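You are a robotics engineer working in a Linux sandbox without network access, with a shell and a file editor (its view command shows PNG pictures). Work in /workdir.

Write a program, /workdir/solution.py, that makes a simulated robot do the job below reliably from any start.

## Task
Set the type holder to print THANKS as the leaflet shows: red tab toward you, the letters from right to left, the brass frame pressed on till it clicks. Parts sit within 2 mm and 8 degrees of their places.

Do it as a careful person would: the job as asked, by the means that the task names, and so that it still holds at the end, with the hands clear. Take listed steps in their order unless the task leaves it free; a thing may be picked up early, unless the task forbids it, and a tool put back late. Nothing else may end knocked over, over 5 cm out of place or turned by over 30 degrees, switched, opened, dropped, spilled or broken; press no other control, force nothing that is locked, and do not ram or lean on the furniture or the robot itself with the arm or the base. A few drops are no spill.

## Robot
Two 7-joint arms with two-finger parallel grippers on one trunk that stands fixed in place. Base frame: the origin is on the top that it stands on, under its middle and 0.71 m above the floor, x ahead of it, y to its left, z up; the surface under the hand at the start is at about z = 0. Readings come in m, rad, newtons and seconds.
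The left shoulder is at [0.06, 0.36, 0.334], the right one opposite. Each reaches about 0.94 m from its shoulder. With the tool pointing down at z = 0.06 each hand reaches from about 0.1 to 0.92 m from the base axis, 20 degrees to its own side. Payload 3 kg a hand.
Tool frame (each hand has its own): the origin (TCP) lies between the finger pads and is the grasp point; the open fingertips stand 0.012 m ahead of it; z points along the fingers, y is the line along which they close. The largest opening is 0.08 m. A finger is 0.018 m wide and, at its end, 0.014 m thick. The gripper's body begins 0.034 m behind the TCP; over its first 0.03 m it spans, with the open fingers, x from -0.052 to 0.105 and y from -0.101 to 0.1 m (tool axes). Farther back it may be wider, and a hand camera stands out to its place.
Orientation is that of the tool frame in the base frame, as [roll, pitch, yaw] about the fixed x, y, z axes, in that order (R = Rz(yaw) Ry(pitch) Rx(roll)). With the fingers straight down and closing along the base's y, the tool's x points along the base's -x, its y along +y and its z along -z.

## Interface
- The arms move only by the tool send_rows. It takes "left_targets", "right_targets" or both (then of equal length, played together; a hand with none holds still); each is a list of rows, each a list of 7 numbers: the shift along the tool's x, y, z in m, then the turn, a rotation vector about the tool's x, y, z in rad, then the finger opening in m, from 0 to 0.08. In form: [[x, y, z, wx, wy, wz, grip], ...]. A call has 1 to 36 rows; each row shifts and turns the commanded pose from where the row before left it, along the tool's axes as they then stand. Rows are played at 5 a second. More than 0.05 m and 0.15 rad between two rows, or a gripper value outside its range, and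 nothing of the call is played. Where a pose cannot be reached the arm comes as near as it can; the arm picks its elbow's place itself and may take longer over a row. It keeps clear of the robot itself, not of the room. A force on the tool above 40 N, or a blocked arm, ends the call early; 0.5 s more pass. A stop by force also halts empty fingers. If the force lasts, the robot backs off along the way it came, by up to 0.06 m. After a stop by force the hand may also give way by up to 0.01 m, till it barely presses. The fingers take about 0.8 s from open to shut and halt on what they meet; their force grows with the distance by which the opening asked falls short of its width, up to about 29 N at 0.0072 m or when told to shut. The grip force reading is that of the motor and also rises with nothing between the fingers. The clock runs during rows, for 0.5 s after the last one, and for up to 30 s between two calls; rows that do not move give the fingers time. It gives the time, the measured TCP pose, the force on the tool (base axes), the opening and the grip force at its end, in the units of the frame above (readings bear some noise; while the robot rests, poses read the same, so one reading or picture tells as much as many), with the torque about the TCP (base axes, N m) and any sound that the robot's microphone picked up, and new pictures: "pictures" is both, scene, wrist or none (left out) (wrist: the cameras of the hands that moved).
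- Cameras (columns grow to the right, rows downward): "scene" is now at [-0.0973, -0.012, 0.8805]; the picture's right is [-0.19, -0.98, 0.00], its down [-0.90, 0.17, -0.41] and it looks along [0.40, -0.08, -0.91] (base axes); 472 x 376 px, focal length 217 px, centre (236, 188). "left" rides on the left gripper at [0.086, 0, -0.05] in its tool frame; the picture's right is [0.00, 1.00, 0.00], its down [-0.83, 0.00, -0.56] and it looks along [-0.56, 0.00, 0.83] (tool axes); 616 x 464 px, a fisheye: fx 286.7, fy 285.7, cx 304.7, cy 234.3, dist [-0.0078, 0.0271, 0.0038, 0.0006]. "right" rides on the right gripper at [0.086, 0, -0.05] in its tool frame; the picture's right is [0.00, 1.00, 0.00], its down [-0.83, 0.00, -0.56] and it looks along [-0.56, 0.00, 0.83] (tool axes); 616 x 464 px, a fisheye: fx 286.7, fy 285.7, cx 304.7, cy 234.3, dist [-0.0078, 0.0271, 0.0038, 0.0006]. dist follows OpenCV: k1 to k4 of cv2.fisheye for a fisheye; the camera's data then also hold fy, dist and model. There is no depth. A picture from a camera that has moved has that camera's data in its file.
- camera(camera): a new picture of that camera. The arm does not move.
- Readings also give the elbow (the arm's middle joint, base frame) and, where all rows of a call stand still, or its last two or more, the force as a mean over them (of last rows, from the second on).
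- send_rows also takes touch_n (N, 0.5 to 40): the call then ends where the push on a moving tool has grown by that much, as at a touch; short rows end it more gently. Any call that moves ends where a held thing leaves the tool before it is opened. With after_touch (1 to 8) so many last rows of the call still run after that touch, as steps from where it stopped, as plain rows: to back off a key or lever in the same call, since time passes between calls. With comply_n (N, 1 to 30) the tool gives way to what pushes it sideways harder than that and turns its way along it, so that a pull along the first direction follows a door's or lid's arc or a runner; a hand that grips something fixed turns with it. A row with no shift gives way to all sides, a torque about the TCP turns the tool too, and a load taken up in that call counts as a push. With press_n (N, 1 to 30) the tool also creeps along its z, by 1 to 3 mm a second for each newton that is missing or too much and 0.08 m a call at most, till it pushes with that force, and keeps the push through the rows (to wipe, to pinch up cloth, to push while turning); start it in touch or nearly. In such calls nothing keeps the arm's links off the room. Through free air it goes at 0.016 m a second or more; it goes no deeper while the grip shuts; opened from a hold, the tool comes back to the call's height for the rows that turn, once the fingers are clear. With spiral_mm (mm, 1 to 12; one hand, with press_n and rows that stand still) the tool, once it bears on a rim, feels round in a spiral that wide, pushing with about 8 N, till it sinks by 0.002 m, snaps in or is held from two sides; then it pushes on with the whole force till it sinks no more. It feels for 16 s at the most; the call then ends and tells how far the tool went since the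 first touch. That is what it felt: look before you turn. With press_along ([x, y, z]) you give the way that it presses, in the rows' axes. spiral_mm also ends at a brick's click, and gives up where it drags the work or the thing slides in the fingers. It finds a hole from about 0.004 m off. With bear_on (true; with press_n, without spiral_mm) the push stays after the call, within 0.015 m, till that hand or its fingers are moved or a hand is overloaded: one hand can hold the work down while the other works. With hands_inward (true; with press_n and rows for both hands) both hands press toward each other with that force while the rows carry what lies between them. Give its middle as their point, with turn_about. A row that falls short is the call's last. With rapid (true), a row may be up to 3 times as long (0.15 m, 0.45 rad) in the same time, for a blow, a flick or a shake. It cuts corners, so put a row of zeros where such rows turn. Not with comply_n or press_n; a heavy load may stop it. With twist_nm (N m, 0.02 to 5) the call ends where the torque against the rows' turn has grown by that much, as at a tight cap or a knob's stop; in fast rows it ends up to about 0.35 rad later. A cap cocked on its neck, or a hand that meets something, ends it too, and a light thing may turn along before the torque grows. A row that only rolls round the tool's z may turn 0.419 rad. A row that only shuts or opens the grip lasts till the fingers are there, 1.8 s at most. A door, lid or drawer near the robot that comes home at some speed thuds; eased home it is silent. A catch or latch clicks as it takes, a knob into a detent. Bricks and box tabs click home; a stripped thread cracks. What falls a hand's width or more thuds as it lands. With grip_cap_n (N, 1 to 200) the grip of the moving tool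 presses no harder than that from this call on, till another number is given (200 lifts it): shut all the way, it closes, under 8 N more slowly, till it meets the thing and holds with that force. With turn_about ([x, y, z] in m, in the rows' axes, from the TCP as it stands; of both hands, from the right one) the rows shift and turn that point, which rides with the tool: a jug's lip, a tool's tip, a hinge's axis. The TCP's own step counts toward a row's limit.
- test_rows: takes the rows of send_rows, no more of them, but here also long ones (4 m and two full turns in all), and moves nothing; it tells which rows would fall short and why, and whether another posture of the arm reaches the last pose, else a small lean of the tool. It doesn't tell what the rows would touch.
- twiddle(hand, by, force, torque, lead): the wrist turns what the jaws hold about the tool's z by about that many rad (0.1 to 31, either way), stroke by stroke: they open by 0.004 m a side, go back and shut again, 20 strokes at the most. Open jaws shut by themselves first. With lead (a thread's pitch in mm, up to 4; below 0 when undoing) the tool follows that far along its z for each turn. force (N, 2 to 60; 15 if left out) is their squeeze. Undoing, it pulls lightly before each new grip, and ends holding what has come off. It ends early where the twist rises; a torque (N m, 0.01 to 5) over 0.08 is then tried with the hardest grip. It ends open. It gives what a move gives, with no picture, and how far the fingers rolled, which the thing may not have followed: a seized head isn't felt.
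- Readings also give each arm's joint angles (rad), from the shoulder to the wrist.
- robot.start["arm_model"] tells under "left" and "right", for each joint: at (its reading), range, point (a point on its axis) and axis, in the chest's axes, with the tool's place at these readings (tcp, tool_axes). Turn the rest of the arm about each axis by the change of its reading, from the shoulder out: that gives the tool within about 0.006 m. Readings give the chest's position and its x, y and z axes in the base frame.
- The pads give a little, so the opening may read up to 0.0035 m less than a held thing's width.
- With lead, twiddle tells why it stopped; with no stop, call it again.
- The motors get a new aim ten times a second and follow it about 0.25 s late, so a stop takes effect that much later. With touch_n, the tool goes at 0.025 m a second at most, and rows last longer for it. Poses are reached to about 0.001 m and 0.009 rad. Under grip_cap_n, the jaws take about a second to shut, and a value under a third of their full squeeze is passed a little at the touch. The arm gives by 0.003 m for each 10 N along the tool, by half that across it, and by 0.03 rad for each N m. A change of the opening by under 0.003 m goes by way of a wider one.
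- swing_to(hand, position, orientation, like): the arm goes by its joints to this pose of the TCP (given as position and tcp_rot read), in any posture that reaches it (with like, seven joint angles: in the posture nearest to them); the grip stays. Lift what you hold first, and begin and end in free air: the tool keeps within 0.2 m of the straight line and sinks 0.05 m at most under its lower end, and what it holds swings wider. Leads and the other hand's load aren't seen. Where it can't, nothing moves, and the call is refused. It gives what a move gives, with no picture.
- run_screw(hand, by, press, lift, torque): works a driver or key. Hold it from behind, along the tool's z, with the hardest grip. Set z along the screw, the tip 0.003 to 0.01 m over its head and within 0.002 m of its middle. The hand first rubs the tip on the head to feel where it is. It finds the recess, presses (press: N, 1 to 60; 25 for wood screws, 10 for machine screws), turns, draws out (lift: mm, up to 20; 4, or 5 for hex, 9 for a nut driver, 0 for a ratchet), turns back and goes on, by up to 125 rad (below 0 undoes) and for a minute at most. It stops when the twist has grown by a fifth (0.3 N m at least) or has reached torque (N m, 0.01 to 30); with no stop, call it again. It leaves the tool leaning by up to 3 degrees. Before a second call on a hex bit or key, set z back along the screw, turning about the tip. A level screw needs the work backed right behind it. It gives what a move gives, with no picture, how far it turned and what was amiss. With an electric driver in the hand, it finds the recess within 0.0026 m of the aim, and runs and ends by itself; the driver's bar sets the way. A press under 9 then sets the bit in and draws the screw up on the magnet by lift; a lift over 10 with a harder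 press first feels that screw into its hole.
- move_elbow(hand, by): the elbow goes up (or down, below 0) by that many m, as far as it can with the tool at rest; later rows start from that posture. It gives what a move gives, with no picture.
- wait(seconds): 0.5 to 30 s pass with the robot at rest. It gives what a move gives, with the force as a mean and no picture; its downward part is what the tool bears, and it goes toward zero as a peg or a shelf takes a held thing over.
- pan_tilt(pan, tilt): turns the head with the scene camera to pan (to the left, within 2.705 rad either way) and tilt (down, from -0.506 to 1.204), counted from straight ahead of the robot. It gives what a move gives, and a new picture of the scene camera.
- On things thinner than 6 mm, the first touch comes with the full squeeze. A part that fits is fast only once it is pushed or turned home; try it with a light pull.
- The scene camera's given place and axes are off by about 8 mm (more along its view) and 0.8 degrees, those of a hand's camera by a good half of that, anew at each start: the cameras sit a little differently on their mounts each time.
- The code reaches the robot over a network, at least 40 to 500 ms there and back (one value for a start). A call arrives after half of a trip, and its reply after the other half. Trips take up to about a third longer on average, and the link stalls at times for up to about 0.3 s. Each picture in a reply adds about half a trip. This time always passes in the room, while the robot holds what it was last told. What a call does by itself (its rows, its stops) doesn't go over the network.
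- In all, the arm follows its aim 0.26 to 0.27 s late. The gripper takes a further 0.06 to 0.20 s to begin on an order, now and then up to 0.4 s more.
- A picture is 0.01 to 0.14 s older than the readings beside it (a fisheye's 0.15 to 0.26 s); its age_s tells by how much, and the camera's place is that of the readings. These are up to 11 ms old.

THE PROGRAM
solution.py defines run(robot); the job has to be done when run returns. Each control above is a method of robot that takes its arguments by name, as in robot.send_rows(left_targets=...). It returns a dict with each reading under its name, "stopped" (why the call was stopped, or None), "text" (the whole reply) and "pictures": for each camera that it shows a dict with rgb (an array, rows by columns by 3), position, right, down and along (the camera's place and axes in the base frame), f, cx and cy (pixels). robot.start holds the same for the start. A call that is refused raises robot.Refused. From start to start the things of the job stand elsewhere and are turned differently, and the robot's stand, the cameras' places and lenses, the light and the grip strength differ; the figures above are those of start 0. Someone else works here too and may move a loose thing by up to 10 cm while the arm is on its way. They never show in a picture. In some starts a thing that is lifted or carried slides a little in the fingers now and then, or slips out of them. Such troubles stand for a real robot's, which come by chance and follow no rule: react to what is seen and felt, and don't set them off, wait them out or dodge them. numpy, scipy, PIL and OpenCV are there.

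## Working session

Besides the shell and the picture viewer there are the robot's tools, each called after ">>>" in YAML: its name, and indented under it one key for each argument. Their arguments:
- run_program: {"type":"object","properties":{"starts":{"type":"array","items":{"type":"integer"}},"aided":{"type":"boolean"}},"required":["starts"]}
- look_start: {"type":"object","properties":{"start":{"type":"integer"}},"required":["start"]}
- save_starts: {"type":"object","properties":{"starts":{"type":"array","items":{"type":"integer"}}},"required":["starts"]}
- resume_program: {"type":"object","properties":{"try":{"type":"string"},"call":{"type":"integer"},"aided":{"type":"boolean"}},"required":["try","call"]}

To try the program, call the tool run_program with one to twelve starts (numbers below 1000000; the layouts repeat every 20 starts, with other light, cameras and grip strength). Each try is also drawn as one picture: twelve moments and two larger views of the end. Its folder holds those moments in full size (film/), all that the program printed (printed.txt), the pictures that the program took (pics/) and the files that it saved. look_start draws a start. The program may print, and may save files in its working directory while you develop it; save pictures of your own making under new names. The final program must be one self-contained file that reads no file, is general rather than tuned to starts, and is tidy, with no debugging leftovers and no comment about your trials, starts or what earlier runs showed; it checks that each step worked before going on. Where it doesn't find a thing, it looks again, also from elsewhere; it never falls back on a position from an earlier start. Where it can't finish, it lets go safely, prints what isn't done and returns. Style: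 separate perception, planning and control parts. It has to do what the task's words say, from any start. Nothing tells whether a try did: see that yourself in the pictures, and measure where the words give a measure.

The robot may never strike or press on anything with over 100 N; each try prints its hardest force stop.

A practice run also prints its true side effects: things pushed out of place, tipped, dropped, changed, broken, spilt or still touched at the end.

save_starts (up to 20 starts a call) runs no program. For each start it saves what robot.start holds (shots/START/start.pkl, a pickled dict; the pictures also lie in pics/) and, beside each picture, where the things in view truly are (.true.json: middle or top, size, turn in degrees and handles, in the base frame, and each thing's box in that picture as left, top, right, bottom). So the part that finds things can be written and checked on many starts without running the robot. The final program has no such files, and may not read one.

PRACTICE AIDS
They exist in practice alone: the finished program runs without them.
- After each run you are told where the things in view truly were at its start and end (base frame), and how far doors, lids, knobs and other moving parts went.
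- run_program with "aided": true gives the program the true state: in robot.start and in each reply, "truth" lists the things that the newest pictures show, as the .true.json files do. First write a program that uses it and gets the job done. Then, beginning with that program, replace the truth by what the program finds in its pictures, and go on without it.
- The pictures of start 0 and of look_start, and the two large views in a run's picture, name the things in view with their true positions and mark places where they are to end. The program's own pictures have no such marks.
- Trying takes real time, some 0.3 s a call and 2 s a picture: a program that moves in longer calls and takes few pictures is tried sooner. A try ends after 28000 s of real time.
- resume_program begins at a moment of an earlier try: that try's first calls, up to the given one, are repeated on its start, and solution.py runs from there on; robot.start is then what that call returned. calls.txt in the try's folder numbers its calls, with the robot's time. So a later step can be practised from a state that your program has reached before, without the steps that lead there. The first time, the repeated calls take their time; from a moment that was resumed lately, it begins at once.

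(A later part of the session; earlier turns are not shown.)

```bash
cd /workdir; cat src/k_control.py src/l_handling.py
```

```text
# =============================================================================
# Control: one arm
# =============================================================================
FULL_OPENING = 0.08
MOST_ROWS = 36
TRAVEL_HEIGHT = 0.38
OUT_OF_REACH = "out of reach"
# Joint angles at the parking pose from which the elbow stays up on the way to the board.
HOME_POSTURE = np.array([0, -44, -33, 138, -21, 81, -20]) * DEG


class Arm:
    """Moves a hand through poses given in the base frame, and takes its pictures."""

    def __init__(self, robot, side):
        self.robot, self.side = robot, side
        self.reach = Reach(robot.start, side)
        self.read(robot.start)
        self.aim = self.asked = self.tool
        self.opening, self.lens = FULL_OPENING, None

    def read(self, reply):
        self.reply = reply
        self.tool = pose(reply[f"{self.side}_position"],
                         Rotation.from_euler("xyz", reply[f"{self.side}_tcp_rot"]).as_matrix())
        self.gap = reply[f"{self.side}_finger_gap"]
        self.joints = np.array(reply[f"{self.side}_joint angles"])

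    def height_over(self, target):
        return self.tool[2, 3] - target[2, 3]

    def rows(self, poses, step, angle):
        """Rows through the poses, with a still row at each corner."""
        rows, last = [], self.aim
        for target in poses:
            rows += [[0.0] * 6] * bool(rows)
            for stage in self.reach.stages(last, target, step, angle):
                rows.append(offset(last, stage).tolist())
                last = stage
        return [row + [float(self.opening)] for row in rows]

    def send(self, rows, **options):
        """Play the rows; why the hand did not get to their end, or None."""
        self.read(self.robot.send_rows(**{f"{self.side}_targets": rows}, **options))
        self.asked = functools.reduce(np.matmul, [nudge(row[:6]) for row in rows], self.aim)
        missed = (np.abs(offset(self.asked, self.tool)) > spread(3, 3, 1.5, 1.5)).any()
        fell_short = missed and OUT_OF_REACH in self.reply["text"]
        stopped = self.reply["stopped"] or (OUT_OF_REACH if fell_short else None)
        self.aim = self.tool if stopped or "press_n" in options else self.asked
        return stopped

    def still(self, count):
        return [[0.0] * 6 + [float(self.opening)]] * count

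    def move(self, *poses, step=0.04):
        """Go through the poses; Trouble if the hand is stopped on the way."""
        rows = self.rows(poses, step, 0.13)
        for first in range(0, len(rows), MOST_ROWS):
            stopped = self.send(rows[first:first + MOST_ROWS])
            if stopped == OUT_OF_REACH:
                self.read(self.robot.move_elbow(hand=self.side, by=0.4))
                self.aim = self.tool
                stopped = self.send(self.rows([self.asked], step, 0.13)[:MOST_ROWS])
            if stopped:
                raise Trouble(f"the {self.side} hand did not get there ({stopped.split(';')[0]})")

    def can_follow(self, poses):
        rows = self.rows(poses, 0.2, 0.8)
        rows = [row for row in rows if any(row[:6])] or rows
        try:
            reply = self.robot.test_rows(**{f"{self.side}_targets": rows})
        except self.robot.Refused:
            return False
        return "fall short" not in reply["text"]

    def look(self, *poses):
        """Go through the poses, come to rest and take a picture."""
        if poses:
            self.move(*poses)
        self.send(self.still(2), pictures="wrist")
        if distance(self.aim, self.tool) > 2.5 * MM:
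            self.aim = self.tool
        picture = self.reply["pictures"][self.side]
        self.lens = self.lens or Lens(picture, self.tool)
        return View(self.lens, picture["rgb"], self.tool, self.gap)

    def grip(self, opening, force=FULL_SQUEEZE):
        self.opening = min(opening, FULL_OPENING)
        self.send(self.still(2), grip_cap_n=force)

    def settle(self, target, tolerance, tries=3):
        """Correct the aim till the hand's reading is at the target."""
        for _ in range(tries):
            miss = offset(self.tool, target)
            if np.linalg.norm(miss[:3]) < tolerance and np.linalg.norm(miss[3:]) < 0.5 * DEG:
                break
            self.move(self.aim @ nudge(miss))

    def feel_toward(self, target, force, step):
        """Go slowly to the target; whether something was touched before."""
        step = max(step, distance(self.aim, target) / (MOST_ROWS - 1))
        return bool(self.send(self.rows([target], step, 0.05), touch_n=force))

    def press(self, force, **options):
        """Push straight down with this force; whether a click was heard."""
        self.send(self.still(4), press_n=force, press_along=(-self.aim[2, :3]).tolist(), **options)
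        return any(sound in str(self.reply.get("heard")) for sound in ("snap", "click"))

    def park(self):
        """Raise the hand clear of everything and take it out of the way, in its usual posture."""
        parking = self.reach.parking()
        if distance(self.tool, parking) > 0.02:
            self.rise()
            self.opening = FULL_OPENING
            self.send(self.rows([parking], 0.045, 0.145)[:MOST_ROWS])
        if distance(self.tool, parking) > 0.02 or np.abs(self.joints - HOME_POSTURE).max() > 15 * DEG:
            self.swing(parking, HOME_POSTURE)

    def swing(self, target, posture):
        angles = Rotation.from_matrix(target[:3, :3]).as_euler("xyz")
        self.read(self.robot.swing_to(hand=self.side, position=target[:3, 3].tolist(),
                                      orientation=angles.tolist(), like=posture.tolist()))
        self.aim = self.tool

    def come_down_straight(self, target):
        """Start afresh and go to the target from high above it, in a straight posture."""
        opening, above = self.opening, placed(target, [*target[:2, 3], TRAVEL_HEIGHT])
        self.park()
        with contextlib.suppress(self.robot.Refused):
            self.swing(above, self.reach.straight_posture(above))
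        self.opening = opening
        self.move(above, target)

    def rise(self):
        """Go straight up to the travel height; where the joints do not allow it, ease the wrist too."""
        top = raised(self.aim, TRAVEL_HEIGHT - self.aim[2, 3])
        for target in (top, tool_pose(top[:3, 3], self.reach.easy_yaw(top))):
            if self.tool[2, 3] < TRAVEL_HEIGHT - 0.03:
                self.send(self.rows([target], 0.04, 0.13)[:MOST_ROWS])

    def unwind(self):
        """Start afresh from the parking pose once the shoulder has wound itself up."""
        if abs(self.joints[2]) > 40 * DEG:
            self.park()


# =============================================================================
# Control: picking up and putting down
# =============================================================================
HOVER = 45 * MM
SQUEEZE = 9 * MM
TOUCH_FORCE = 5


class Mover:
    """Carries out one plan, looking before and after each part of it."""

    def __init__(self, scene, terrain, plan):
        self.scene, self.terrain, self.plan = scene, terrain, plan
        self.arm, self.thing, self.grips = plan.arm, plan.thing, plan.grips
        self.held = self.taken_at = self.trying = None

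    def route(self, end):
        return self.terrain.route(self.arm.reach, self.arm.aim, end, self.grips.opening, self.held)

    def tool_for(self, thing_pose):
        return thing_pose @ inverse(self.held.pose)

    def can_reach(self, *tools):
        """Whether the arm can go down to these poses, one after the other."""
        poses = [self.arm.aim]
        for tool in tools:
            hover = backed_off(tool, HOVER)
            poses += self.terrain.route(self.arm.reach, poses[-1], hover, self.grips.opening)
            poses += [tool, raised(tool, HOVER)]
        return self.arm.can_follow(poses[1:])

    @property
    def is_holding(self):
        return self.held is not None and self.arm.gap > self.grips.width - 3.5 * MM

    def check_grip(self):
        if not self.is_holding or self.arm.gap > self.grips.opening - 4 * MM:
            raise Trouble(f"the {self.thing.shape.name} is not held as it should be")

    def approach(self):
        """Bring the hand over the thing; whether the arm can go on from the posture that it arrives in."""
        arm, plan, hover = self.arm, self.plan, backed_off(self.plan.take, HOVER)
        arm.opening, self.trying = self.grips.opening, plan.take
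        arm.move(*self.route(hover))
        if not self.can_reach(plan.take, plan.leave):
            arm.come_down_straight(hover)
        self.trying = None
        return self.can_reach(plan.take, plan.leave)

    def reach_for(self):
        """Bring the open fingers round the thing; it as it is seen, or None if that calls for a new plan."""
        arm, thing, hold = self.arm, self.thing, self.plan.hold
        view, others = arm.look(), self.scene.near(thing)
        seen = find_again(thing, view, others)
        read = reread(seen, view, others)
        has_moved = seat_error(read, thing.pose, read.letter in HALF_TURN_LETTERS) > 4 * MM
        if has_moved or read.letter != thing.letter:
            self.scene.replace(thing, read)
            return None
        target = self.trying = seen.pose @ hold
        arm.move(backed_off(target, 28 * MM))
        arm.settle(backed_off(target, 28 * MM), 1.2 * MM)
        if not arm.feel_toward(arm.aim @ inverse(arm.tool) @ target, TOUCH_FORCE, 5 * MM):
            arm.settle(target, MM, 2)
        elif arm.height_over(target) < 2 * MM:
            arm.move(raised(arm.aim, MM))
        else:
            raise Trouble(f"the fingers met something beside the {thing.shape.name}")
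        return seen

    def pick_up(self, seen):
        arm, hold = self.arm, self.plan.hold
        arm.grip(self.grips.width - SQUEEZE, self.grips.force)
        self.taken_at = arm.tool
        self.held = seen.at(inverse(hold @ nudge(offset(seen.pose @ hold, arm.tool) * (1, 0, 1, 0, 1, 0))))
        self.check_grip()
        arm.move(raised(arm.aim, HOVER), step=0.015)
        self.check_grip()
        self.trying = None

    def let_go(self):
        """Open the fingers and draw back."""
        self.arm.grip(self.grips.opening)
        self.held = None
        self.arm.move(backed_off(self.arm.aim, HOVER), step=0.02)

    def set_down(self):
        tool = self.tool_for(self.plan.goal)
        self.arm.move(*self.route(raised(tool, HOVER)))
        self.check_grip()
        self.arm.move(raised(tool, 12 * MM), step=0.02)
        self.arm.feel_toward(raised(tool, -6 * MM), 2.5, MM)
        self.let_go()
        self.see_where_it_rests()

    def drag(self):
        """Pull, then ease the finger off the thing and draw it out."""
        arm = self.arm
        start = arm.aim
        arm.feel_toward(self.plan.leave, 15, 3 * MM)
        eased = pose(3 * MM * unit((start - arm.aim)[:3, 3])) @ arm.aim
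        arm.move(eased, raised(eased, HOVER), step=0.02)
        self.trying = None
        self.see_where_it_rests()

    def see_where_it_rests(self):
        view, expected = self.arm.look(), self.thing.at(self.plan.rest)
        others = self.scene.near(expected, self.thing)
        seen = find_again(expected, view, others, 12 * MM, range(-36, 37, 6))
        self.scene.replace(self.thing, reread(seen, view, others))

    def put_back(self):
        """After trouble: leave what is still held where it came from, else below the hand."""
        arm = self.arm
        if self.is_holding and distance(arm.tool, self.taken_at) > 5 * MM:
            with contextlib.suppress(Trouble):
                arm.move(raised(arm.aim, 30 * MM))
                arm.move(*self.route(raised(self.taken_at, HOVER)))
                arm.move(raised(self.taken_at, 8 * MM), step=0.02)
        if self.is_holding:
            arm.feel_toward(raised(arm.aim, self.taken_at[2, 3] - arm.aim[2, 3] - 15 * MM), 2.5, MM)
        if self.held:
            self.let_go()

    def aim_at_seat(self, seat, outlook):
        """From the outlook, see the holder and the held thing together; the tool's pose for the seat."""
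        scene = self.scene
        view = self.arm.look(*self.route(outlook @ self.tool_for(scene.holder.pose @ seat)))
        self.check_grip()
        self.held = find_held(self.held, view)
        in_hand = self.held.at(view.tool @ self.held.pose)
        others = [in_hand, *scene.seated, *scene.near(scene.holder, self.thing)]
        scene.holder = find_again(scene.holder, view, others, yaws=(-3, 0, 3))
        return self.tool_for(scene.holder.pose @ seat)

    def line_up(self, tool, height):
        """Go across till over the pose, then down to this height above it."""
        arm, above = self.arm, raised(tool, height)
        arm.move(raised(tool, arm.aim[2, 3] - tool[2, 3]), above, step=0.02)
        arm.settle(above, 0.4 * MM, 4)

    def insert_block(self):
        arm, scene, index = self.arm, self.scene, WORD.index(self.thing.letter)
        seat = inverse(scene.holder.pose) @ self.plan.goal
        for _ in range(3):
            tool = self.aim_at_seat(seat, shift(z=36 * MM))
            self.line_up(tool, POCKET_DEPTH + 3 * MM)
            arm.feel_toward(arm.aim @ inverse(arm.tool) @ raised(tool, -3 * MM), TOUCH_FORCE, MM)
            if arm.height_over(tool) > 2 * MM:
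                arm.press(10, spiral_mm=3)
            if arm.height_over(tool) < 3 * MM:
                break
            arm.move(raised(arm.aim, 25 * MM), step=0.01)
        else:
            raise Trouble(f"the {WORD[index]} does not go into its pocket")
        self.let_go()
        view = arm.look()
        others = scene.near(scene.holder, self.thing) + scene.seated
        placed_block = self.thing.at(scene.holder.pose @ seat)
        scene.holder = find_again(scene.holder, view, [placed_block, *others], yaws=(-3, 0, 3))
        block = pocket_block(scene.holder, index, [view], others)
        if not (block and is_seated(block, scene.holder, index)):
            raise Trouble(f"the {WORD[index]} does not sit in its pocket")
        scene.blocks.remove(self.thing)
        scene.filled.add(index)

    def press_frame_on(self):
        arm, scene = self.arm, self.scene
        seat = inverse(scene.holder.pose) @ self.plan.goal
        sides = [shift(*side * scene.holder.pose[:2, 1], 42 * MM) for side in (-75 * MM, 75 * MM)]
        tools = [side @ self.tool_for(self.plan.goal) for side in sides]
        costs = [distance(tool, arm.tool) + (arm.reach.strain(tool) > 1) for tool in tools]
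        outlook = sides[np.argmin(costs)]
        for _ in range(3):
            tool = self.aim_at_seat(seat, outlook)
            self.line_up(tool, 18 * MM)
            clicked = arm.press(14, spiral_mm=3)
            if not clicked and arm.height_over(tool) < 8 * MM:
                clicked = arm.press(25)
            if clicked or arm.height_over(tool) < MM:
                break
            arm.move(raised(tool, 42 * MM), step=0.01)
        else:
            raise Trouble("the frame does not click on")
        self.let_go()
        view = arm.look()
        seen = find_again(self.thing.at(scene.holder.pose @ seat), view, scene.seated)
        scene.frame = seen if clicked else fit(seen, [view], LOOSE, scene.seated)
        if not frame_is_on(scene.frame, scene.holder):
            raise Trouble("the frame does not sit on the holder")

    def carry_out(self):
        seen = self.reach_for()
        if not seen:
            return
        if self.plan.is_drag:
            self.drag()
            return
        self.pick_up(seen)
        if self.plan.stages_left:
            self.set_down()
        elif self.thing.shape is BLOCK:
            self.insert_block()
        else:
            self.press_frame_on()
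```

```bash
cd /workdir; cat src/m_survey.py src/n_job.py; cat dev/t39.py dev/t40.py; cat dev/hook_drop.py dev/hook_stress.py dev/hook_log.py dev/cal59.py
```

```text
# =============================================================================
# The job: looking round
# =============================================================================
# Camera places for a survey: ahead of and outward from the board's middle, height, and pitch.
SURVEY_PLACES = [(-0.04, 0.19, 0.31, 22), (0.11, 0.19, 0.31, 20), (0.15, 0.055, 0.32, 18),
                 (0.04, 0.07, 0.31, 28), (-0.07, 0.05, 0.28, 18)]


class Surveyor:
    """Takes the pictures from which the whole scene is read."""

    def __init__(self, arms):
        self.arms = arms
        self.board = None

    def find_board(self):
        """Look from high up, from one place after another, till the board is seen."""
        for arm, (ahead, aside) in itertools.product(self.arms, [(0.36, 0.05), (0.36, 0.3), (0.55, 0.15)]):
            view = arm.look(tool_pose((ahead, aside * arm.reach.outward, 0.42), pitch=25 * DEG))
            found = colour_guesses(BOARD, [view], Grid(view.eye, 0.5, 5 * MM))
            arm.park()
            if found:
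                return Thing(BOARD, found[0])
        raise Trouble("the board is not to be seen")

    def overview(self, arm, jitter):
        middle, views = self.board.position * (1, 1, 0), []
        for ahead, aside, height, pitch in SURVEY_PLACES:
            eye = middle + (ahead, aside * arm.reach.outward, height) + jitter
            tool = camera_at(arm.lens.mount, eye, 0, pitch * DEG)
            if not views:
                arm.move(placed(tool, [*tool[:2, 3], TRAVEL_HEIGHT]))
            views.append(arm.look(tool))
        return views

    def calibrate(self, arm, views):
        """Add views of the holder from other sides and correct the camera's mount by them."""
        found = colour_guesses(HOLDER, views, Grid(self.board.position, 0.3, 3 * MM))
        if not found:
            raise Trouble("the holder is not to be seen")
        holder, inward = Thing(HOLDER, found[0]), -arm.reach.outward
        for yaws in ((20, 40), (80, 100), (140, 160)):
            poses = [aimed_at(arm.lens.mount, holder.position, inward * yaw * DEG, pitch * DEG, 0.22)
                     for yaw in yaws for pitch in (15, 25, 35, 45)]
            tool = min(poses, key=arm.reach.strain)
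            if arm.can_follow([tool]):
                views.append(arm.look(tool))
        if not calibrate(arm.lens, holder, views):
            raise Trouble(f"the {arm.side} camera's views of the holder do not agree")

    def survey(self, jitter, before):
        for arm in self.arms:
            arm.park()
            arm.lens = arm.lens or arm.look().lens
        self.board = self.board or self.find_board()
        views = []
        for arm in self.arms:
            own = self.overview(arm, jitter)
            if not arm.lens.calibrated:
                self.calibrate(arm, own)
            arm.park()
            views += own
        guesses = colour_guesses(BOARD, views, Grid(self.board.position, 0.3, 4 * MM), 2)
        score, self.board = find_large(BOARD, guesses, views)
        if score < LEAST_LARGE_SCORE:
            self.board = None
            raise Trouble("the board is not to be seen")
        near, far = 0.09, self.board.position[0] + 0.38
        grid = Grid(((near + far) / 2, self.board.position[1]), ((far - near) / 2, 0.37), 1.5 * MM)
        return read_scene(views, grid, self.board, before)


# =============================================================================
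# The job: step by step
# =============================================================================
MOST_SURVEYS, MOST_STEPS_PER_PART, MOST_REACH_TESTS = 14, 10, 12


def is_at(thing, places):
    return any(np.linalg.norm(thing.position - place) < 6 * MM for place in places)


class Job:
    def __init__(self, robot):
        self.robot = robot
        self.arms = [Arm(robot, side) for side in ("right", "left")]
        self.surveyor = Surveyor(self.arms)
        self.scene = self.mover = None
        self.looked_at, self.troubled_at = [], []
        self.steps = 0

    def make_way_for(self, arm):
        for other in self.arms:
            if other is not arm:
                other.park()
        arm.unwind()

    def forget_refusals(self):
        for arm in self.arms:
            arm.reach.refused = []

    def advance(self, thing, room_for=None):
        """Take the thing one stage further, or out of another plan's way; whether that could be tried.

        The longer a part takes, the more risk is accepted.
        """
        for _ in range(MOST_REACH_TESTS):
            planner = Planner(self.scene, self.arms, thing, room_for=room_for)
            plans = planner.plans(SAFE_COST + 0.25 * self.steps)
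            if not plans:
                break
            plan = plans[0]
            self.make_way_for(plan.arm)
            mover = self.mover = Mover(self.scene, planner.terrain, plan)
            if mover.can_reach(plan.take, plan.leave) and mover.approach():
                mover.carry_out()
                return True
            plan.arm.reach.refused.append(plan.leave if mover.can_reach(plan.take) else plan.take)
        return False

    def clear_way_for(self, thing):
        """Set aside a part of the stamp that keeps the thing from being moved; whether there was one."""
        movable = [other for other in (*self.scene.word_blocks(), self.scene.frame) if other is not thing]
        plans = Planner(self.scene, self.arms, thing, ignored=movable).plans()[:100]
        blockers = [[other for other in movable if other.gap_to(space).min() < 12 * MM]
                    for space in (plan.space for plan in plans)]
        blocked = [(plan, others) for plan, others in zip(plans, blockers) if others]
        plan, others = min(blocked, key=lambda pair: len(pair[1]), default=(None, []))
        return any(self.advance(other, plan) for other in others)

    def read_next_letter(self):
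        """Look closely at a block whose letter is unread or seen twice; whether there was one."""
        scene = self.scene
        letters = [block.letter for block in scene.blocks + scene.seated]
        for block in scene.blocks:
            if (block.letter and letters.count(block.letter) == 1) or is_at(block, self.looked_at):
                continue
            self.looked_at.append(block.position)
            for arm, tool in letter_views(scene, self.arms, block)[:3]:
                self.make_way_for(arm)
                route = Terrain(scene).route(arm.reach, arm.aim, tool, FULL_OPENING)
                if arm.can_follow(route):
                    arm.opening = FULL_OPENING
                    view, others = arm.look(*route), scene.near(block)
                    with contextlib.suppress(Trouble):
                        scene.replace(block, reread(find_again(block, view, others), view, others))
                    return True
        return False

    def step(self):
        """One move of the job, in its order: the holder, the letters, the frame."""
        scene, missing = self.scene, self.scene.missing_letters()
        if not holder_is_ready(scene):
            things = [scene.holder]
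        elif missing:
            things = [block for block in scene.blocks if block.letter == missing[0]]
            if not things and self.read_next_letter():
                return
            things = things or [block for block in scene.blocks if not block.letter]
        else:
            things = [scene.frame]
        if not things:
            raise Trouble(f"the {missing[0]} is not to be seen")
        if not (any(map(self.advance, things)) or any(map(self.clear_way_for, things))):
            self.forget_refusals()
            raise Trouble(f"there is no way to take the {things[0].shape.name}")
        self.steps += 1

    def is_done(self):
        return not self.scene.missing_letters() and frame_is_on(self.scene.frame, self.scene.holder)

    def drop_ghosts(self):
        """Forget an unread block that is one too many and could not be found or gripped before."""
        for block in self.scene.word_blocks():
            surplus = len(self.scene.word_blocks()) > len(self.scene.missing_letters())
            if surplus and not block.letter and is_at(block, self.troubled_at):
                self.scene.blocks.remove(block)

    def learn_from_trouble(self):
        mover = self.mover
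        if mover:
            self.troubled_at.append(mover.thing.position)
            if mover.trying is not None or mover.is_holding:
                mover.arm.reach.refused.append(mover.plan.leave if mover.trying is None else mover.trying)

    def work(self, jitter):
        self.scene = self.surveyor.survey(jitter, self.scene)
        self.looked_at, self.steps = [], 0
        self.drop_ghosts()
        while not self.is_done():
            if self.steps == MOST_STEPS_PER_PART:
                raise Trouble("the job is making no headway")
            filled = len(self.scene.filled)
            self.step()
            if len(self.scene.filled) > filled:
                self.steps = 0
                self.forget_refusals()

    def clear_hands(self):
        """Put back what is held and park both hands, as far as that can be done."""
        actions = ([self.mover.put_back] if self.mover else []) + [arm.park for arm in self.arms]
        self.mover = None
        for action in actions:
            with contextlib.suppress(Trouble, self.robot.Refused):
                action()

    def run(self):
        jitters = np.random.default_rng(0).uniform(-1, 1, (MOST_SURVEYS, 3)) * (0.03, 0.03, 0.01)
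        jitters[0] = 0
        for jitter in jitters:
            try:
                self.work(jitter)
                self.clear_hands()
                print(f"Done: the holder is set for {WORD} and the frame is on.")
                return
            except (Trouble, self.robot.Refused, ValueError) as trouble:
                print(f"Looking again: {trouble}")
                self.learn_from_trouble()
                self.clear_hands()
        missing = self.scene.missing_letters() if self.scene else WORD
        print(f"Not done: letters not set: {' '.join(missing) or 'none'}; the frame is not on.")


def run(robot):
    Job(robot).run()
from rp import *
run='045_start117'
V,s0=survey_at(run,363); say(s0)
V,sc=survey_at(run,410,before=s0); say(sc); print(sc.frame.pose)
pickle.dump(pack(sc),open('/tmp/sc.pkl','wb'))
save([crop(v,[sc.frame],half=110,k=2) for v in V[2:5]+V[7:]],3)
from rp import *
run='045_start117'
sc=unpack(pickle.load(open('/tmp/sc.pkl','rb'))); arms=arms_of(run,117)
self=Planner(sc,arms,sc.frame)
print('board',sc.board.position, len(self.drags()))
frame = self.thing.pose @ turn(z=np.pi * (self.thing.pose[2, 1] > 0))
slope = np.arctan2(-frame[2, 1], frame[2, 2])
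flat = pose([*frame[:2, 3], USUAL_HEIGHT[FRAME]]) @ turn(z=yaw_of(frame))
rests = np.array([flat @ shift(y=pull * MM) for pull in range(25, 75, 5)])
print(rests[:,:2,3]); 
rests, costs = self.unblocked(rests[over_board(self.scene.board, rests[:, :3, 3], 10 * MM)]); print(rests[:,:2,3],costs)
askew=min(slope,30*DEG); print(self.later_costs(STANDING,rests))
for arm, flip, (along, _, shallower) in itertools.product(self.arms, (0, np.pi), HOOK_SPOTS):
    hand = shift(along, HOOK_OPENING / 2) @ turn(z=flip) @ FINGERS_DOWN
    height = 7 * MM - WINDOW_HALF * np.sin(askew) + shallower
    take = frame @ turn(x=askew) @ shift(0, 7 * MM, height) @ hand
    leaves = rests @ shift(0, WINDOW_HALF, 6 * MM) @ hand
    parts=hand_parts(HOOK_OPENING,HOOK_OPENING)
    print(arm.side,round(flip),along,shallower,take[:3,3],'strain',arm.reach.strain(take).round(2),arm.reach.strain(leaves).round(2),'room',[self.terrain.room(take[None],p).round(2)[0] for p in parts],[self.terrain.room(leaves,p).round(2).max() for p in parts])
save([draw_scene(sc,2)],1)

_DROPS=list(DROPS)
_pi2=Mover.press_in
def _drop(s,tool,*a):
    if s.thing.shape is FRAME and _DROPS:
        f,dy=_DROPS.pop(0); arm=s.arm
        over=raised(tool,arm.aim[2,3]-tool[2,3])
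        arm.move(placed(arm.aim,(1-f)*arm.aim[:3,3]+f*over[:3,3]+(0,dy,0)),step=0.02)
        arm.grip(0.08); arm.move(raised(arm.aim,0.03)); arm.grip(0.045); L('DROPPED',f,dy); s.check_grip()
    return _pi2(s,tool,*a)
Mover.press_in=_drop
MOST_SURVEYS=SURVEYS


# ---- practice only: let held blocks fall on the way, to test the recovery ----
_RNG=[None]; _LEFT=[STRESS]
def _maybe_drop(s):
    if _RNG[0] is None: _RNG[0]=np.random.default_rng(int(abs(s.scene.board.position[0])*1e7)%100000)
    rng=_RNG[0]
    if s.thing.shape is BLOCK and _LEFT[0] and rng.random()<0.45:
        _LEFT[0]-=1; arm=s.arm
        end=raised(s.tool_for(s.plan.goal),HOVER); r=s.route(end)
        way=[]; last=arm.aim
        for p in r: way+=list(arm.reach.stages(last,p,0.02,0.13)); last=p
        k=int(rng.integers(0,len(way)))
        arm.move(*[p for p in r[:1] if len(r)==3],way[k]) if k else None
        L('DROPPED',s.thing.letter,'at',_mm(arm.tool[:3,3]))
        arm.grip(s.grips.width+0.008); arm.move(raised(arm.aim,0.03)); arm.grip(s.grips.width-SQUEEZE); s.check_grip()
_pu=Mover.pick_up
def _pick(s,seen):
    _pu(s,seen); _maybe_drop(s)
Mover.pick_up=_pick


# ---------------- dev hooks ----------------
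import pickle, time as _time
_LOG=open('log.txt','w'); _T=[0.0]; _TR={}; _N=[0]; _V=[0]
def L(*a): print(f'[{_N[0]} {_T[0]:.0f}s]',*a,file=_LOG,flush=True)
def _mm(v): return np.round(np.asarray(v)*1e3,1).tolist()
def _d6(a,b): o=offset(a,b); return f'{_mm(o[:3])} {np.round(o[3:]/DEG,1).tolist()}'
class _Counting:
    def __init__(s,r): s._r=r; s.start=r.start; s.Refused=r.Refused
    def __getattr__(s,n):
        f=getattr(s._r,n)
        def g(**k):
            _N[0]+=1; r=f(**k)
            if n=='test_rows':
                if 'fall short' in r['text']: L('  test:',r['text'][:170])
                return r
            _T[0]=r.get('time_s',_T[0])
            for t in r.get('truth') or []: _TR[t['name']]=t
            extra=[l for l in r['text'].split('\n') if l.startswith(('stopped','heard','the right tool','the left tool')) or 'out of reach' in l]
            if extra or n!='send_rows': L('  >>',n,' | '.join(e[:125] for e in extra),'F',[r[h+'_contact_force'] for h in ('left','right') if h+'_targets' in k])
            return r
        return g
def _pv(v): return (v.rgb.astype('u1'),v.tool,v.gap,dict(vars(v.lens)))
def _pt(t): return (t.shape.name,t.pose,t.letter)
def _dump(kind,view,**k):
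    _V[0]+=1; pickle.dump(dict(view=_pv(view),**k),open(f'v{_V[0]:03d}_{kind}.pkl','wb')); return _V[0]
def _truth(t):
    c=transform(t.pose,{BLOCK:[0,0,.002],HOLDER:[0,0,-.011],FRAME:[0,0,-.007]}[t.shape])
    o=[x for x in _TR.values() if t.shape.name in x['name']]
    if not o: return ''
    x=min(o,key=lambda x:np.linalg.norm(c-x['centre'])); return f"truth {x['name'][:8]} {_mm(c-x['centre'])} tilt {x.get('tilt')}"
_rs=read_scene; _S=[0]
def read_scene(views,grid,board,before):
    ls=list(dict.fromkeys(v.lens for v in views)); _S[0]+=1
    pickle.dump(dict(views=[(ls.index(v.lens),v.rgb.astype('u1'),v.tool,v.gap) for v in views],lens=[vars(l) for l in ls],board=board.pose,truth=dict(_TR)),open('sv.pkl' if _S[0]==1 else f'sv{_S[0]}.pkl','wb'))
    sc=_rs(views,grid,board,before)
    L('SCENE filled',sc.filled,'holder',_mm(sc.holder.position),round(yaw_of(sc.holder.pose)/DEG,1),'frame',_mm(sc.frame.position),'t%.0f'%(tilt_of(sc.frame.pose)/DEG),' '.join(f'{b.letter}@{b.position[0]*1e3:.0f},{b.position[1]*1e3:.0f},{b.position[2]*1e3:.0f}t{tilt_of(b.pose)/DEG:.0f}' for b in sc.blocks))
    return sc
_fa=find_again
def find_again(thing,view,others,*a,**k):
    n=_dump('again',view,thing=_pt(thing),others=[_pt(o) for o in others],a=a,k=k)
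    try: r=_fa(thing,view,others,*a,**k)
    except Trouble: L(f'  v{n} again',thing.shape.name,'FAILED',_truth(thing)); raise
    L(f'  v{n} again',thing.shape.name,'%.2f'%score_of(r,view,others),_d6(thing.pose,r.pose),_truth(r)); return r
_fh=find_held
def find_held(held,view):
    n=_dump('held',view,thing=_pt(held))
    r=_fh(held,view); w=r.at(view.tool@r.pose)
    L(f'  v{n} held','%.2f'%agreement(w,[view]),_d6(np.eye(4),r.pose@inverse(held.pose)),'gap %.1f'%(view.gap*1e3),_truth(w)); return r
_co=Mover.carry_out
def _carry(s):
    p=s.plan; t=p.thing.pose@p.hold; g=p.goal@p.hold; pit=lambda t: np.degrees(np.arcsin(t[2,0]))
    L(f"PLAN {p.thing.shape.name} {p.thing.letter} tilt{tilt_of(p.thing.pose)/DEG:.0f} {p.arm.side} c{p.cost:.1f} w{p.grips.width*1e3:.0f}/{p.grips.opening*1e3:.0f} y{p.arm.reach.yaw(t)/DEG:.0f}p{pit(t):.0f}>y{p.arm.reach.yaw(g)/DEG:.0f}p{pit(g):.0f}",'SEAT' if not p.stages_left else f"lean{np.linalg.norm(offset(p.rest,p.goal)[3:])/DEG:.0f} rest{tilt_of(p.rest)/DEG:.0f} at {_mm(p.rest[:2,3])} later {p.later:.1f}")
    pickle.dump(dict(grid=s.scene.grid.__dict__,clutter=s.scene.clutter.astype('f2'),board=s.scene.board.pose,holder=s.scene.holder.pose,frame=s.scene.frame.pose,blocks=[(b.pose,b.letter) for b in s.scene.blocks],filled=s.scene.filled,take=t,leave=g),open(f'p{_N[0]:03d}.pkl','wb'))
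    _co(s)
Mover.carry_out=_carry
_lu=Mover.line_up
def _line(s,tool,*a):
    s.arm._seat=tool; _lu(s,tool,*a)
Mover.line_up=_line
_pr=Arm.press
def _press(s,f,**k):
    r=_pr(s,f,**k); L('  pressed',f,k,_mm(s.tool[:3,3]-s._seat[:3,3]),r); return r
Arm.press=_press
_pb=pocket_block
def pocket_block(holder,index,views,others):
    r=_pb(holder,index,views,others)
    if len(views)==1: L('  pocket',index,r and (r.letter,round(seat_error(r,holder.pose@pocket(index),True)*1e3,1)))
    return r
_fo=frame_is_on
def frame_is_on(f,h):
    r=_fo(f,h)
    if distance(f.pose,h.pose)<.02: L('  frame_is_on',r,_d6(h.pose@FRAME_SEAT,f.pose))
    return r
_ti=Trouble.__init__
def _tinit(s,*a): _ti(s,*a); L('TROUBLE',*a)
Trouble.__init__=_tinit
_run=run
def run(robot):
    t0=_time.time(); _run(_Counting(robot)); L('END real %.0f s'%(_time.time()-t0))
_lt=Job.learn_from_trouble
def _learn(s):
    import sys,traceback
    if not isinstance(sys.exc_info()[1],Trouble): L('TROUBLE EXC',traceback.format_exc())
    _lt(s)
Job.learn_from_trouble=_learn
_rr=reread
def reread(t,v,o):
    r=_rr(t,v,o)
    if r.letter!=t.letter: L('  READ',t.letter,'->',r.letter)
    return r
_cds=Arm.come_down_straight
def _straight(s,t):
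    j=np.round(s.joints/DEG).astype(int).tolist(); _cds(s,t); L('  STRAIGHTENED',j,'->',np.round(s.joints/DEG).astype(int).tolist())
Arm.come_down_straight=_straight

_ft=Arm.feel_toward
def _feel(s,t,f,step):
    r=_ft(s,t,f,step)
    if f==TOUCH_FORCE and step==MM: L('  felt',r,_mm(s.tool[:3,3]-s._seat[:3,3]))
    return r
Arm.feel_toward=_feel

_cg=Mover.check_grip
def _check(s):
    a=s.arm
    if s.thing.shape is not BLOCK or not s.is_holding or a.gap>s.grips.opening-4*MM: L(f'  grip gap {a.gap*1e3:.1f} of {s.grips.width*1e3:.1f}/{s.grips.opening*1e3:.0f} F',a.reply[a.side+'_finger_force'],a.reply[a.side+'_contact_force'],'at',_mm(a.tool[:3,3]),'hold',_mm(s.plan.hold[:3,3]),_truth(s.held.at(a.tool@s.held.pose)))
    _cg(s)
Mover.check_grip=_check

_LENS=[dict(focal=np.array([286.7, 285.7]),centre=np.array([304.7, 234.3]),distortion=np.array([-0.0078, 0.0271, 0.0038, 0.0006]),size=(616, 464),given_mount=np.array([[8.84309710731275e-05, -0.8264387901768224, -0.563026569773606, 0.08659978914198407], [0.999999991986084, 0.00012409124166821563, -2.5083798935467263e-05, -0.0005558878400424572], [9.059689058068377e-05, -0.5630265630433735, 0.8264387945273204, -0.05059977775912844], [0.0, 0.0, 0.0, 1.0]]),mount=np.array([[0.003258945006500284, -0.8244351928802794, -0.5659469869324346, 0.08378974812978303], [0.9999882503920949, 0.004717788919242385, -0.0011142465937453727, -0.000686255604606453], [0.003588642529259127, -0.56593670600887, 0.8244408811046601, -0.04575627860010435], [0.0, 0.0, 0.0, 1.0]]),calibrated=True),dict(focal=np.array([286.7, 285.7]),centre=np.array([304.7, 234.3]),distortion=np.array([-0.0078, 0.0271, 0.0038, 0.0006]),size=(616, 464),given_mount=np.array([[-9.415067713387337e-05, -0.8265952515718815, -0.5627968383124311, 0.0856001965713486], [0.9999995110941114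, 0.0004761652549065512, -0.0008666476720708078, 0.0004944673760594043], [0.0009843511504951253, -0.5627966447532079, 0.8265948026133144, -0.04949971564524891], [0.0, 0.0, 0.0, 1.0]]),mount=np.array([[-0.0005535474068186273, -0.8268787948948967, -0.5623799001906385, 0.08626561623405678], [0.9999832045769662, -0.003702215604406631, 0.004459166244752042, 0.00012770389475427602], [-0.005769241652787061, -0.5623679864223979, 0.8268669564675865, -0.05479252500025995], [0.0, 0.0, 0.0, 1.0]]),calibrated=True)]
_BOARD=np.array([[-0.026709568310814266, -0.9996431683264044, -0.0003673948792077328, 0.32706428543927324], [0.9996430133702763, -0.026709315365257162, -0.0006769731994128604, 0.001937162205986489], [0.0006669187682407948, -0.0003853453860623349, 0.9999997033641013, 0.011797914559992843], [0.0, 0.0, 0.0, 1.0]])
_ji=Job.__init__
def _jinit(s,robot):
    _ji(s,robot); s.surveyor.board=Thing(BOARD,_BOARD)
    for a,l in zip(s.arms,_LENS):
        a.lens=Lens.__new__(Lens); a.lens.__dict__.update(l)
Job.__init__=_jinit
```

```bash
cd /workdir; cat dev/rp.py; cat src/b_models.py | sed -n 1,140p; export OMP_NUM_THREADS=1; cd dev; ls /tmp/sc.pkl; time python t40.py | cut -c1-220
```

```text
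from dv import *
import json
NOM=pose([0.086,0,-0.05],np.array([[0,-0.82708,-0.56209],[1,0,0],[0,-0.56209,0.82708]])); NOM[:3,:3]=Rotation.from_matrix(NOM[:3,:3]).as_matrix()
def pics(run):
    out=[]
    for f in sorted(glob.glob(f'/workdir/runs/{run}/pics/*.json'),key=lambda f:int(f.split('/')[-1].split('_')[0])):
        if 'true' in f or 'scene' in f: continue
        n,side=f.split('/')[-1][:-5].split('_'); d=json.load(open(f)); d['file']=f[:-4]+'png'
        if int(n): out.append((int(n),side,d))
    return out
def view(lens,d,gap=0.08):
    d['rgb']=cv2.imread(d['file'])[...,::-1]; tool=camera_pose(d)@inverse(NOM)
    lens=lens or Lens(d,tool)
    return View(lens,d['rgb'],tool,gap)
def calib(run):
    f=f'/workdir/runs/{run}/cal.pkl'
    if os.path.exists(f): return pickle.load(open(f,'rb'))
    P=pics(run); v=view(None,P[2][2]); B=Thing(BOARD,colour_guesses(BOARD,[v],Grid(v.eye,.5,5*MM))[0]); L={}; allv=[]
    for side,own in (('right',P[3:11]),('left',P[11:19])):
        assert all(p[1]==side for p in own),[p[:2] for p in own]
        lens=view(None,own[0][2]).lens; V=[view(lens,p[2]) for p in own]
        H=Thing(HOLDER,colour_guesses(HOLDER,V[:5],Grid(B.position,.3,3*MM))[0]); print(side,calibrate(lens,H,V)); L[side]=lens; allv+=V
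    _,B=find_large(BOARD,colour_guesses(BOARD,allv,Grid(B.position,.3,4*MM),2),allv)
    out=dict(lens={k:vars(l) for k,l in L.items()},board=B.pose,corr={k:inverse(NOM)@l.mount for k,l in L.items()}); pickle.dump(out,open(f,'wb')); return out
def lenses(run):
    out={}
    for k,l in calib(run)['lens'].items(): o=Lens.__new__(Lens); o.__dict__.update(l); out[k]=o
    return out
def survey_at(run,first,count=10,before=None):
    L=lenses(run); B=Thing(BOARD,calib(run)['board']); P=[p for p in pics(run) if p[0]>=first][:count]
    V=[view(L[s],d) for n,s,d in P]; near, far = 0.09, B.position[0] + 0.38
    g = Grid(((near + far) / 2, B.position[1]), ((far - near) / 2, 0.37), 1.5 * MM)
    return V,read_scene(V,g,B,before)
def arms_of(run,s):
    import types
    st=pickle.load(open(f'/workdir/shots/{s%20}/start.pkl','rb')); L=lenses(run)
    return [types.SimpleNamespace(side=k,reach=Reach(st,k),lens=L[k]) for k in ('right','left')]
def say(sc): print('filled',sc.filled,'holder',(sc.holder.position*1e3).round(1),round(yaw_of(sc.holder.pose)/DEG,1),'frame',(sc.frame.position*1e3).round(1),'t%.0f'%(tilt_of(sc.frame.pose)/DEG),[(b.letter,(b.position*1e3).round().tolist()) for b in sc.blocks])
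# =============================================================================
# Models of the things
# =============================================================================
WORD = "THANKS"
HALF_TURN_LETTERS = ("H", "N", "S")
STROKE_WIDTH = 2.7 * MM
# Centre lines of the mirrored letters as seen from above, as x, y, x, y ... in mm.
STROKES = {
    "T": [(-5.7, 6.8, 5.7, 6.8), (0, 6.8, 0, -6.8)],
    "H": [(-5.7, 6.8, -5.7, -6.8), (5.7, 6.8, 5.7, -6.8), (-5.7, 0, 5.7, 0)],
    "A": [(-5.7, -6.8, 0, 6.8, 5.7, -6.8), (-3.9, -2.7, 3.9, -2.7)],
    "N": [(-5.7, 6.8, -5.7, -6.8, 5.7, 6.8, 5.7, -6.8)],
    "K": [(5.7, 6.8, 5.7, -6.8), (5.7, -1.6, -4.8, 6.8), (1.8, 1.2, -5.7, -6.8)],
    "S": [(-5.1, 4.9, -2.9, 6.4, -0.4, 6.8, 3.3, 6.1, 5.2, 4.1, 4.0, 1.4,
           -4.0, -1.4, -5.2, -4.1, -3.3, -6.1, 0.4, -6.8, 2.9, -6.4, 5.1, -4.9)],
    "E": [(-5.7, 6.8, 5.7, 6.8, 5.7, -6.8, -5.7, -6.8), (5.7, 0, -3.4, 0)],
    "L": [(5.7, 6.8, 5.7, -6.8, -5.7, -6.8)],
}
LETTER_LEVEL = 15 * MM
BLOCK_WIDTH = 19.8 * MM
POCKET_PITCH = 23.4
POCKET_DEPTH = 12 * MM
BOARD_HEIGHT = 12 * MM
HOLDER_HEIGHT = 22 * MM
WINDOW_HALF = 10.9 * MM


@dataclass
class Edges:
    """Points on a thing's edges, with the way each edge runs and faces."""

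    points: np.ndarray
    along: np.ndarray
    outward: np.ndarray

    def __getitem__(self, chosen):
        return Edges(self.points[chosen], self.along[chosen], self.outward[chosen])

    def __add__(self, other):
        return Edges(*(np.vstack(pair) for pair in zip(vars(self).values(), vars(other).values())))


def edges_of(solids, spacing):
    """The edges of the union of boxes, leaving out joints within a flat face."""
    found = []
    for solid, axis in itertools.product(solids, range(3)):
        along, first, second = np.roll(np.eye(3), -axis, axis=0)
        length = solid[1, axis] - solid[0, axis]
        count = int(round(length / spacing))
        quadrants = np.array([a * first + b * second for a in (-1, 1) for b in (-1, 1)])
        for corner in corners(solid)[corners(solid)[:, axis] == solid[0, axis]]:
            for index in range(count):
                point = corner + along * length * (index + 0.5) / count
                filled = gap_to(solids, point + 1e-5 * quadrants) == 0
                if filled.sum() in (1, 3):
                    found.append([point, along, unit(-quadrants[filled].sum(0))])
    return Edges(*np.array(found).swapaxes(0, 1))


def stroke_segments(letter):
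    lines = [np.reshape(line, (-1, 2)) * MM for line in STROKES[letter]]
    return np.vstack([np.stack([line[:-1], line[1:]], 1) for line in lines])


def gap_to_strokes(letter, points):
    starts, ends = stroke_segments(letter).swapaxes(0, 1)
    spans, relative = ends - starts, points[..., None, :2] - starts
    share = np.clip((relative * spans).sum(-1) / (spans ** 2).sum(-1), 0, 1)
    return np.linalg.norm(relative - share[..., None] * spans, axis=-1).min(-1) - STROKE_WIDTH / 2


def letter_edges(letter):
    found = []
    for start, end in stroke_segments(letter):
        along = np.r_[unit(end - start), 0]
        shares = np.linspace(0, 1, 1 + int(round(np.linalg.norm(end - start) / (1.5 * MM))))
        for share, side in itertools.product(shares, (-1, 1)):
            outward = side * np.cross(UP, along)
            middle = np.r_[start + share * (end - start), LETTER_LEVEL]
            found.append([middle + outward * STROKE_WIDTH / 2, along, outward])
    edges = Edges(*np.array(found).swapaxes(0, 1))
    return edges[gap_to_strokes(letter, edges.points + MM * edges.outward) > 0.9 * MM]


@dataclass(eq=False)
class Shape:
    """A kind of thing: its boxes, and the edges by which it is seen."""

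    name: str
    solids: np.ndarray
    edges: Edges = None

    def __post_init__(self):
        self.solids = np.array(self.solids)
        self.corners = np.vstack([corners(solid) for solid in self.solids])
        self.skin = np.vstack([surface_points(solid, 1.4 * MM) for solid in self.solids])
        if self.edges is None:
            self.edges = edges_of(self.solids, 4 * MM)


def make_block():
    """Foot, neck and letter; the origin is the middle of the foot's top."""
    wood = np.array([box(19.8, 25.8, (-12, -0.4)), box(19.8, 19.8, (-0.4, 13.1))])
    plate = edges_of(np.array([box(19, 19, (13, 14))]), 3 * MM)
    return Shape("block", [*wood, box(13, 15, (13, 16))],
                 edges_of(wood, 3 * MM) + plate[plate.points[:, 2] > 13.9 * MM])


def make_holder():
    """The origin is the middle of the top; x runs toward the first letter."""
    body = np.array([box(160, 48, (-22, 0))])
    edges = edges_of(body, 5 * MM)
    for index in range(len(WORD)):
        hollow = box(20.7, 26.8, (-12, 0)) + pocket(index)[:3, 3]
        rim = edges_of(hollow[None], 4 * MM)
        edges += Edges(rim.points, rim.along, -rim.outward)
    return Shape("holder", [*body, box(30, (-34, -24), (-22, -16))],
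                 edges[edges.points[:, 2] == 0])


def make_frame():
    """The origin is the middle of the top."""
    body = np.array([box(166, 54, (-14.5, 0))])
    window = edges_of(np.array([box(138.8, 2 * WINDOW_HALF / MM, (-2.5, 0))]), 4 * MM)
    window = window[window.points[:, 2] == 0]
    return Shape("frame", body,
                 edges_of(body, 5 * MM) + Edges(window.points, window.along, -window.outward))


def make_board():
    body = np.array([box(260, 290, (-12, 0))])
    return Shape("board", body, edges_of(body, 8 * MM))


def pocket(index):
    """The pose of a seated block in the holder's frame."""
    return shift(x=((len(WORD) - 1) / 2 - index) * POCKET_PITCH * MM)


BLOCK, HOLDER, FRAME, BOARD = make_block(), make_holder(), make_frame(), make_board()
/tmp/sc.pkl
board [0.284 0.06  0.012] 0
[[0.197 0.068]
 [0.192 0.068]
 [0.187 0.069]
 [0.182 0.069]
 [0.177 0.07 ]
 [0.172 0.07 ]
 [0.167 0.071]
 [0.162 0.071]
 [0.157 0.072]
 [0.152 0.072]]
[[0.177 0.07 ]
 [0.172 0.07 ]
 [0.167 0.071]
 [0.162 0.071]
 [0.157 0.072]
 [0.152 0.072]] [1.2 0.4 0.4 0.  0.  0. ]
[8.    8.    8.    0.971 0.998 1.028]
right 0 -0.02 0.0 [0.201 0.047 0.038] strain 0.38 [0.32 0.35 0.38 0.42 0.45 0.48] room [np.float32(0.0), np.float32(3.17), np.float32(4.97)] [np.float32(2.07), np.float32(1.7), np.float32(6.04)]
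right 0 -0.02 0.0025 [0.201 0.047 0.04 ] strain 0.39 [0.32 0.35 0.38 0.42 0.45 0.48] room [np.float32(0.1), np.float32(3.39), np.float32(5.09)] [np.float32(2.07), np.float32(1.7), np.float32(6.04)]
right 0 0.0 0.0 [0.203 0.067 0.038] strain 0.37 [0.3  0.34 0.37 0.4  0.44 0.47] room [np.float32(0.0), np.float32(3.17), np.float32(4.97)] [np.float32(2.07), np.float32(1.7), np.float32(6.04)]
right 0 0.0 0.0025 [0.203 0.067 0.04 ] strain 0.37 [0.3  0.34 0.37 0.4  0.44 0.47] room [np.float32(0.03), np.float32(3.39), np.float32(5.09)] [np.float32(2.07), np.float32(1.7), np.float32(6.04)]
right 0 0.02 0.0 [0.205 0.087 0.038] strain 0.35 [0.29 0.32 0.36 0.39 0.42 0.46] room [np.float32(0.0), np.float32(3.13), np.float32(4.97)] [np.float32(2.07), np.float32(1.7), np.float32(6.04)]
right 0 0.02 0.0025 [0.205 0.087 0.04 ] strain 0.36 [0.29 0.32 0.36 0.39 0.42 0.46] room [np.float32(0.0), np.float32(3.39), np.float32(5.1)] [np.float32(2.07), np.float32(1.7), np.float32(6.04)]
right 3 -0.02 0.0 [0.201 0.047 0.038] strain 1.23 [1.05 1.03 1.01 0.99 0.97 0.95] room [np.float32(0.0), np.float32(3.17), np.float32(4.97)] [np.float32(2.07), np.float32(1.7), np.float32(6.04)]
right 3 -0.02 0.0025 [0.201 0.047 0.04 ] strain 1.23 [1.05 1.03 1.01 0.99 0.97 0.95] room [np.float32(0.1), np.float32(3.39), np.float32(5.09)] [np.float32(2.07), np.float32(1.7), np.float32(6.04)]
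right 3 0.0 0.0 [0.203 0.067 0.038] strain 1.22 [1.04 1.02 1.   0.98 0.96 0.95] room [np.float32(0.0), np.float32(3.17), np.float32(4.97)] [np.float32(2.07), np.float32(1.7), np.float32(6.04)]
right 3 0.0 0.0025 [0.203 0.067 0.04 ] strain 1.21 [1.04 1.02 1.   0.98 0.96 0.95] room [np.float32(0.03), np.float32(3.39), np.float32(5.09)] [np.float32(2.07), np.float32(1.7), np.float32(6.04)]
right 3 0.02 0.0 [0.205 0.087 0.038] strain 1.2 [1.03 1.01 1.   0.98 0.96 0.94] room [np.float32(0.0), np.float32(3.13), np.float32(4.97)] [np.float32(2.07), np.float32(1.7), np.float32(6.04)]
right 3 0.02 0.0025 [0.205 0.087 0.04 ] strain 1.2 [1.03 1.01 1.   0.98 0.96 0.94] room [np.float32(0.0), np.float32(3.39), np.float32(5.1)] [np.float32(2.07), np.float32(1.7), np.float32(6.04)]
left 0 -0.02 0.0 [0.201 0.047 0.038] strain 1.72 [1.5  1.48 1.46 1.43 1.41 1.38] room [np.float32(0.0), np.float32(3.17), np.float32(4.97)] [np.float32(2.07), np.float32(1.7), np.float32(6.04)]
left 0 -0.02 0.0025 [0.201 0.047 0.04 ] strain 1.72 [1.5  1.48 1.46 1.43 1.41 1.38] room [np.float32(0.1), np.float32(3.39), np.float32(5.09)] [np.float32(2.07), np.float32(1.7), np.float32(6.04)]
left 0 0.0 0.0 [0.203 0.067 0.038] strain 1.77 [1.55 1.52 1.5  1.47 1.45 1.42] room [np.float32(0.0), np.float32(3.17), np.float32(4.97)] [np.float32(2.07), np.float32(1.7), np.float32(6.04)]
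left 0 0.0 0.0025 [0.203 0.067 0.04 ] strain 1.77 [1.55 1.52 1.5  1.47 1.45 1.42] room [np.float32(0.03), np.float32(3.39), np.float32(5.09)] [np.float32(2.07), np.float32(1.7), np.float32(6.04)]
left 0 0.02 0.0 [0.205 0.087 0.038] strain 1.83 [1.59 1.57 1.54 1.51 1.49 1.46] room [np.float32(0.0), np.float32(3.13), np.float32(4.97)] [np.float32(2.07), np.float32(1.7), np.float32(6.04)]
left 0 0.02 0.0025 [0.205 0.087 0.04 ] strain 1.83 [1.59 1.57 1.54 1.51 1.49 1.46] room [np.float32(0.0), np.float32(3.39), np.float32(5.1)] [np.float32(2.07), np.float32(1.7), np.float32(6.04)]
left 3 -0.02 0.0 [0.201 0.047 0.038] strain 0.58 [0.61 0.63 0.65 0.67 0.69 0.71] room [np.float32(0.0), np.float32(3.17), np.float32(4.97)] [np.float32(2.07), np.float32(1.7), np.float32(6.04)]
left 3 -0.02 0.0025 [0.201 0.047 0.04 ] strain 0.6 [0.61 0.63 0.65 0.67 0.69 0.71] room [np.float32(0.1), np.float32(3.39), np.float32(5.09)] [np.float32(2.07), np.float32(1.7), np.float32(6.04)]
left 3 0.0 0.0 [0.203 0.067 0.038] strain 0.79 [0.82 0.84 0.86 0.88 0.9  0.92] room [np.float32(0.0), np.float32(3.17), np.float32(4.97)] [np.float32(2.07), np.float32(1.7), np.float32(6.04)]
left 3 0.0 0.0025 [0.203 0.067 0.04 ] strain 0.8 [0.82 0.84 0.86 0.88 0.9  0.92] room [np.float32(0.03), np.float32(3.39), np.float32(5.09)] [np.float32(2.07), np.float32(1.7), np.float32(6.04)]
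left 3 0.02 0.0 [0.205 0.087 0.038] strain 0.99 [1.02 1.05 1.07 1.09 1.11 1.14] room [np.float32(0.0), np.float32(3.13), np.float32(4.97)] [np.float32(2.07), np.float32(1.7), np.float32(6.04)]
left 3 0.02 0.0025 [0.205 0.087 0.04 ] strain 1.0 [1.02 1.05 1.07 1.09 1.11 1.14] room [np.float32(0.0), np.float32(3.39), np.float32(5.1)] [np.float32(2.07), np.float32(1.7), np.float32(6.04)]
real	0m1.121s
user	0m0.928s
sys	0m0.094s
```

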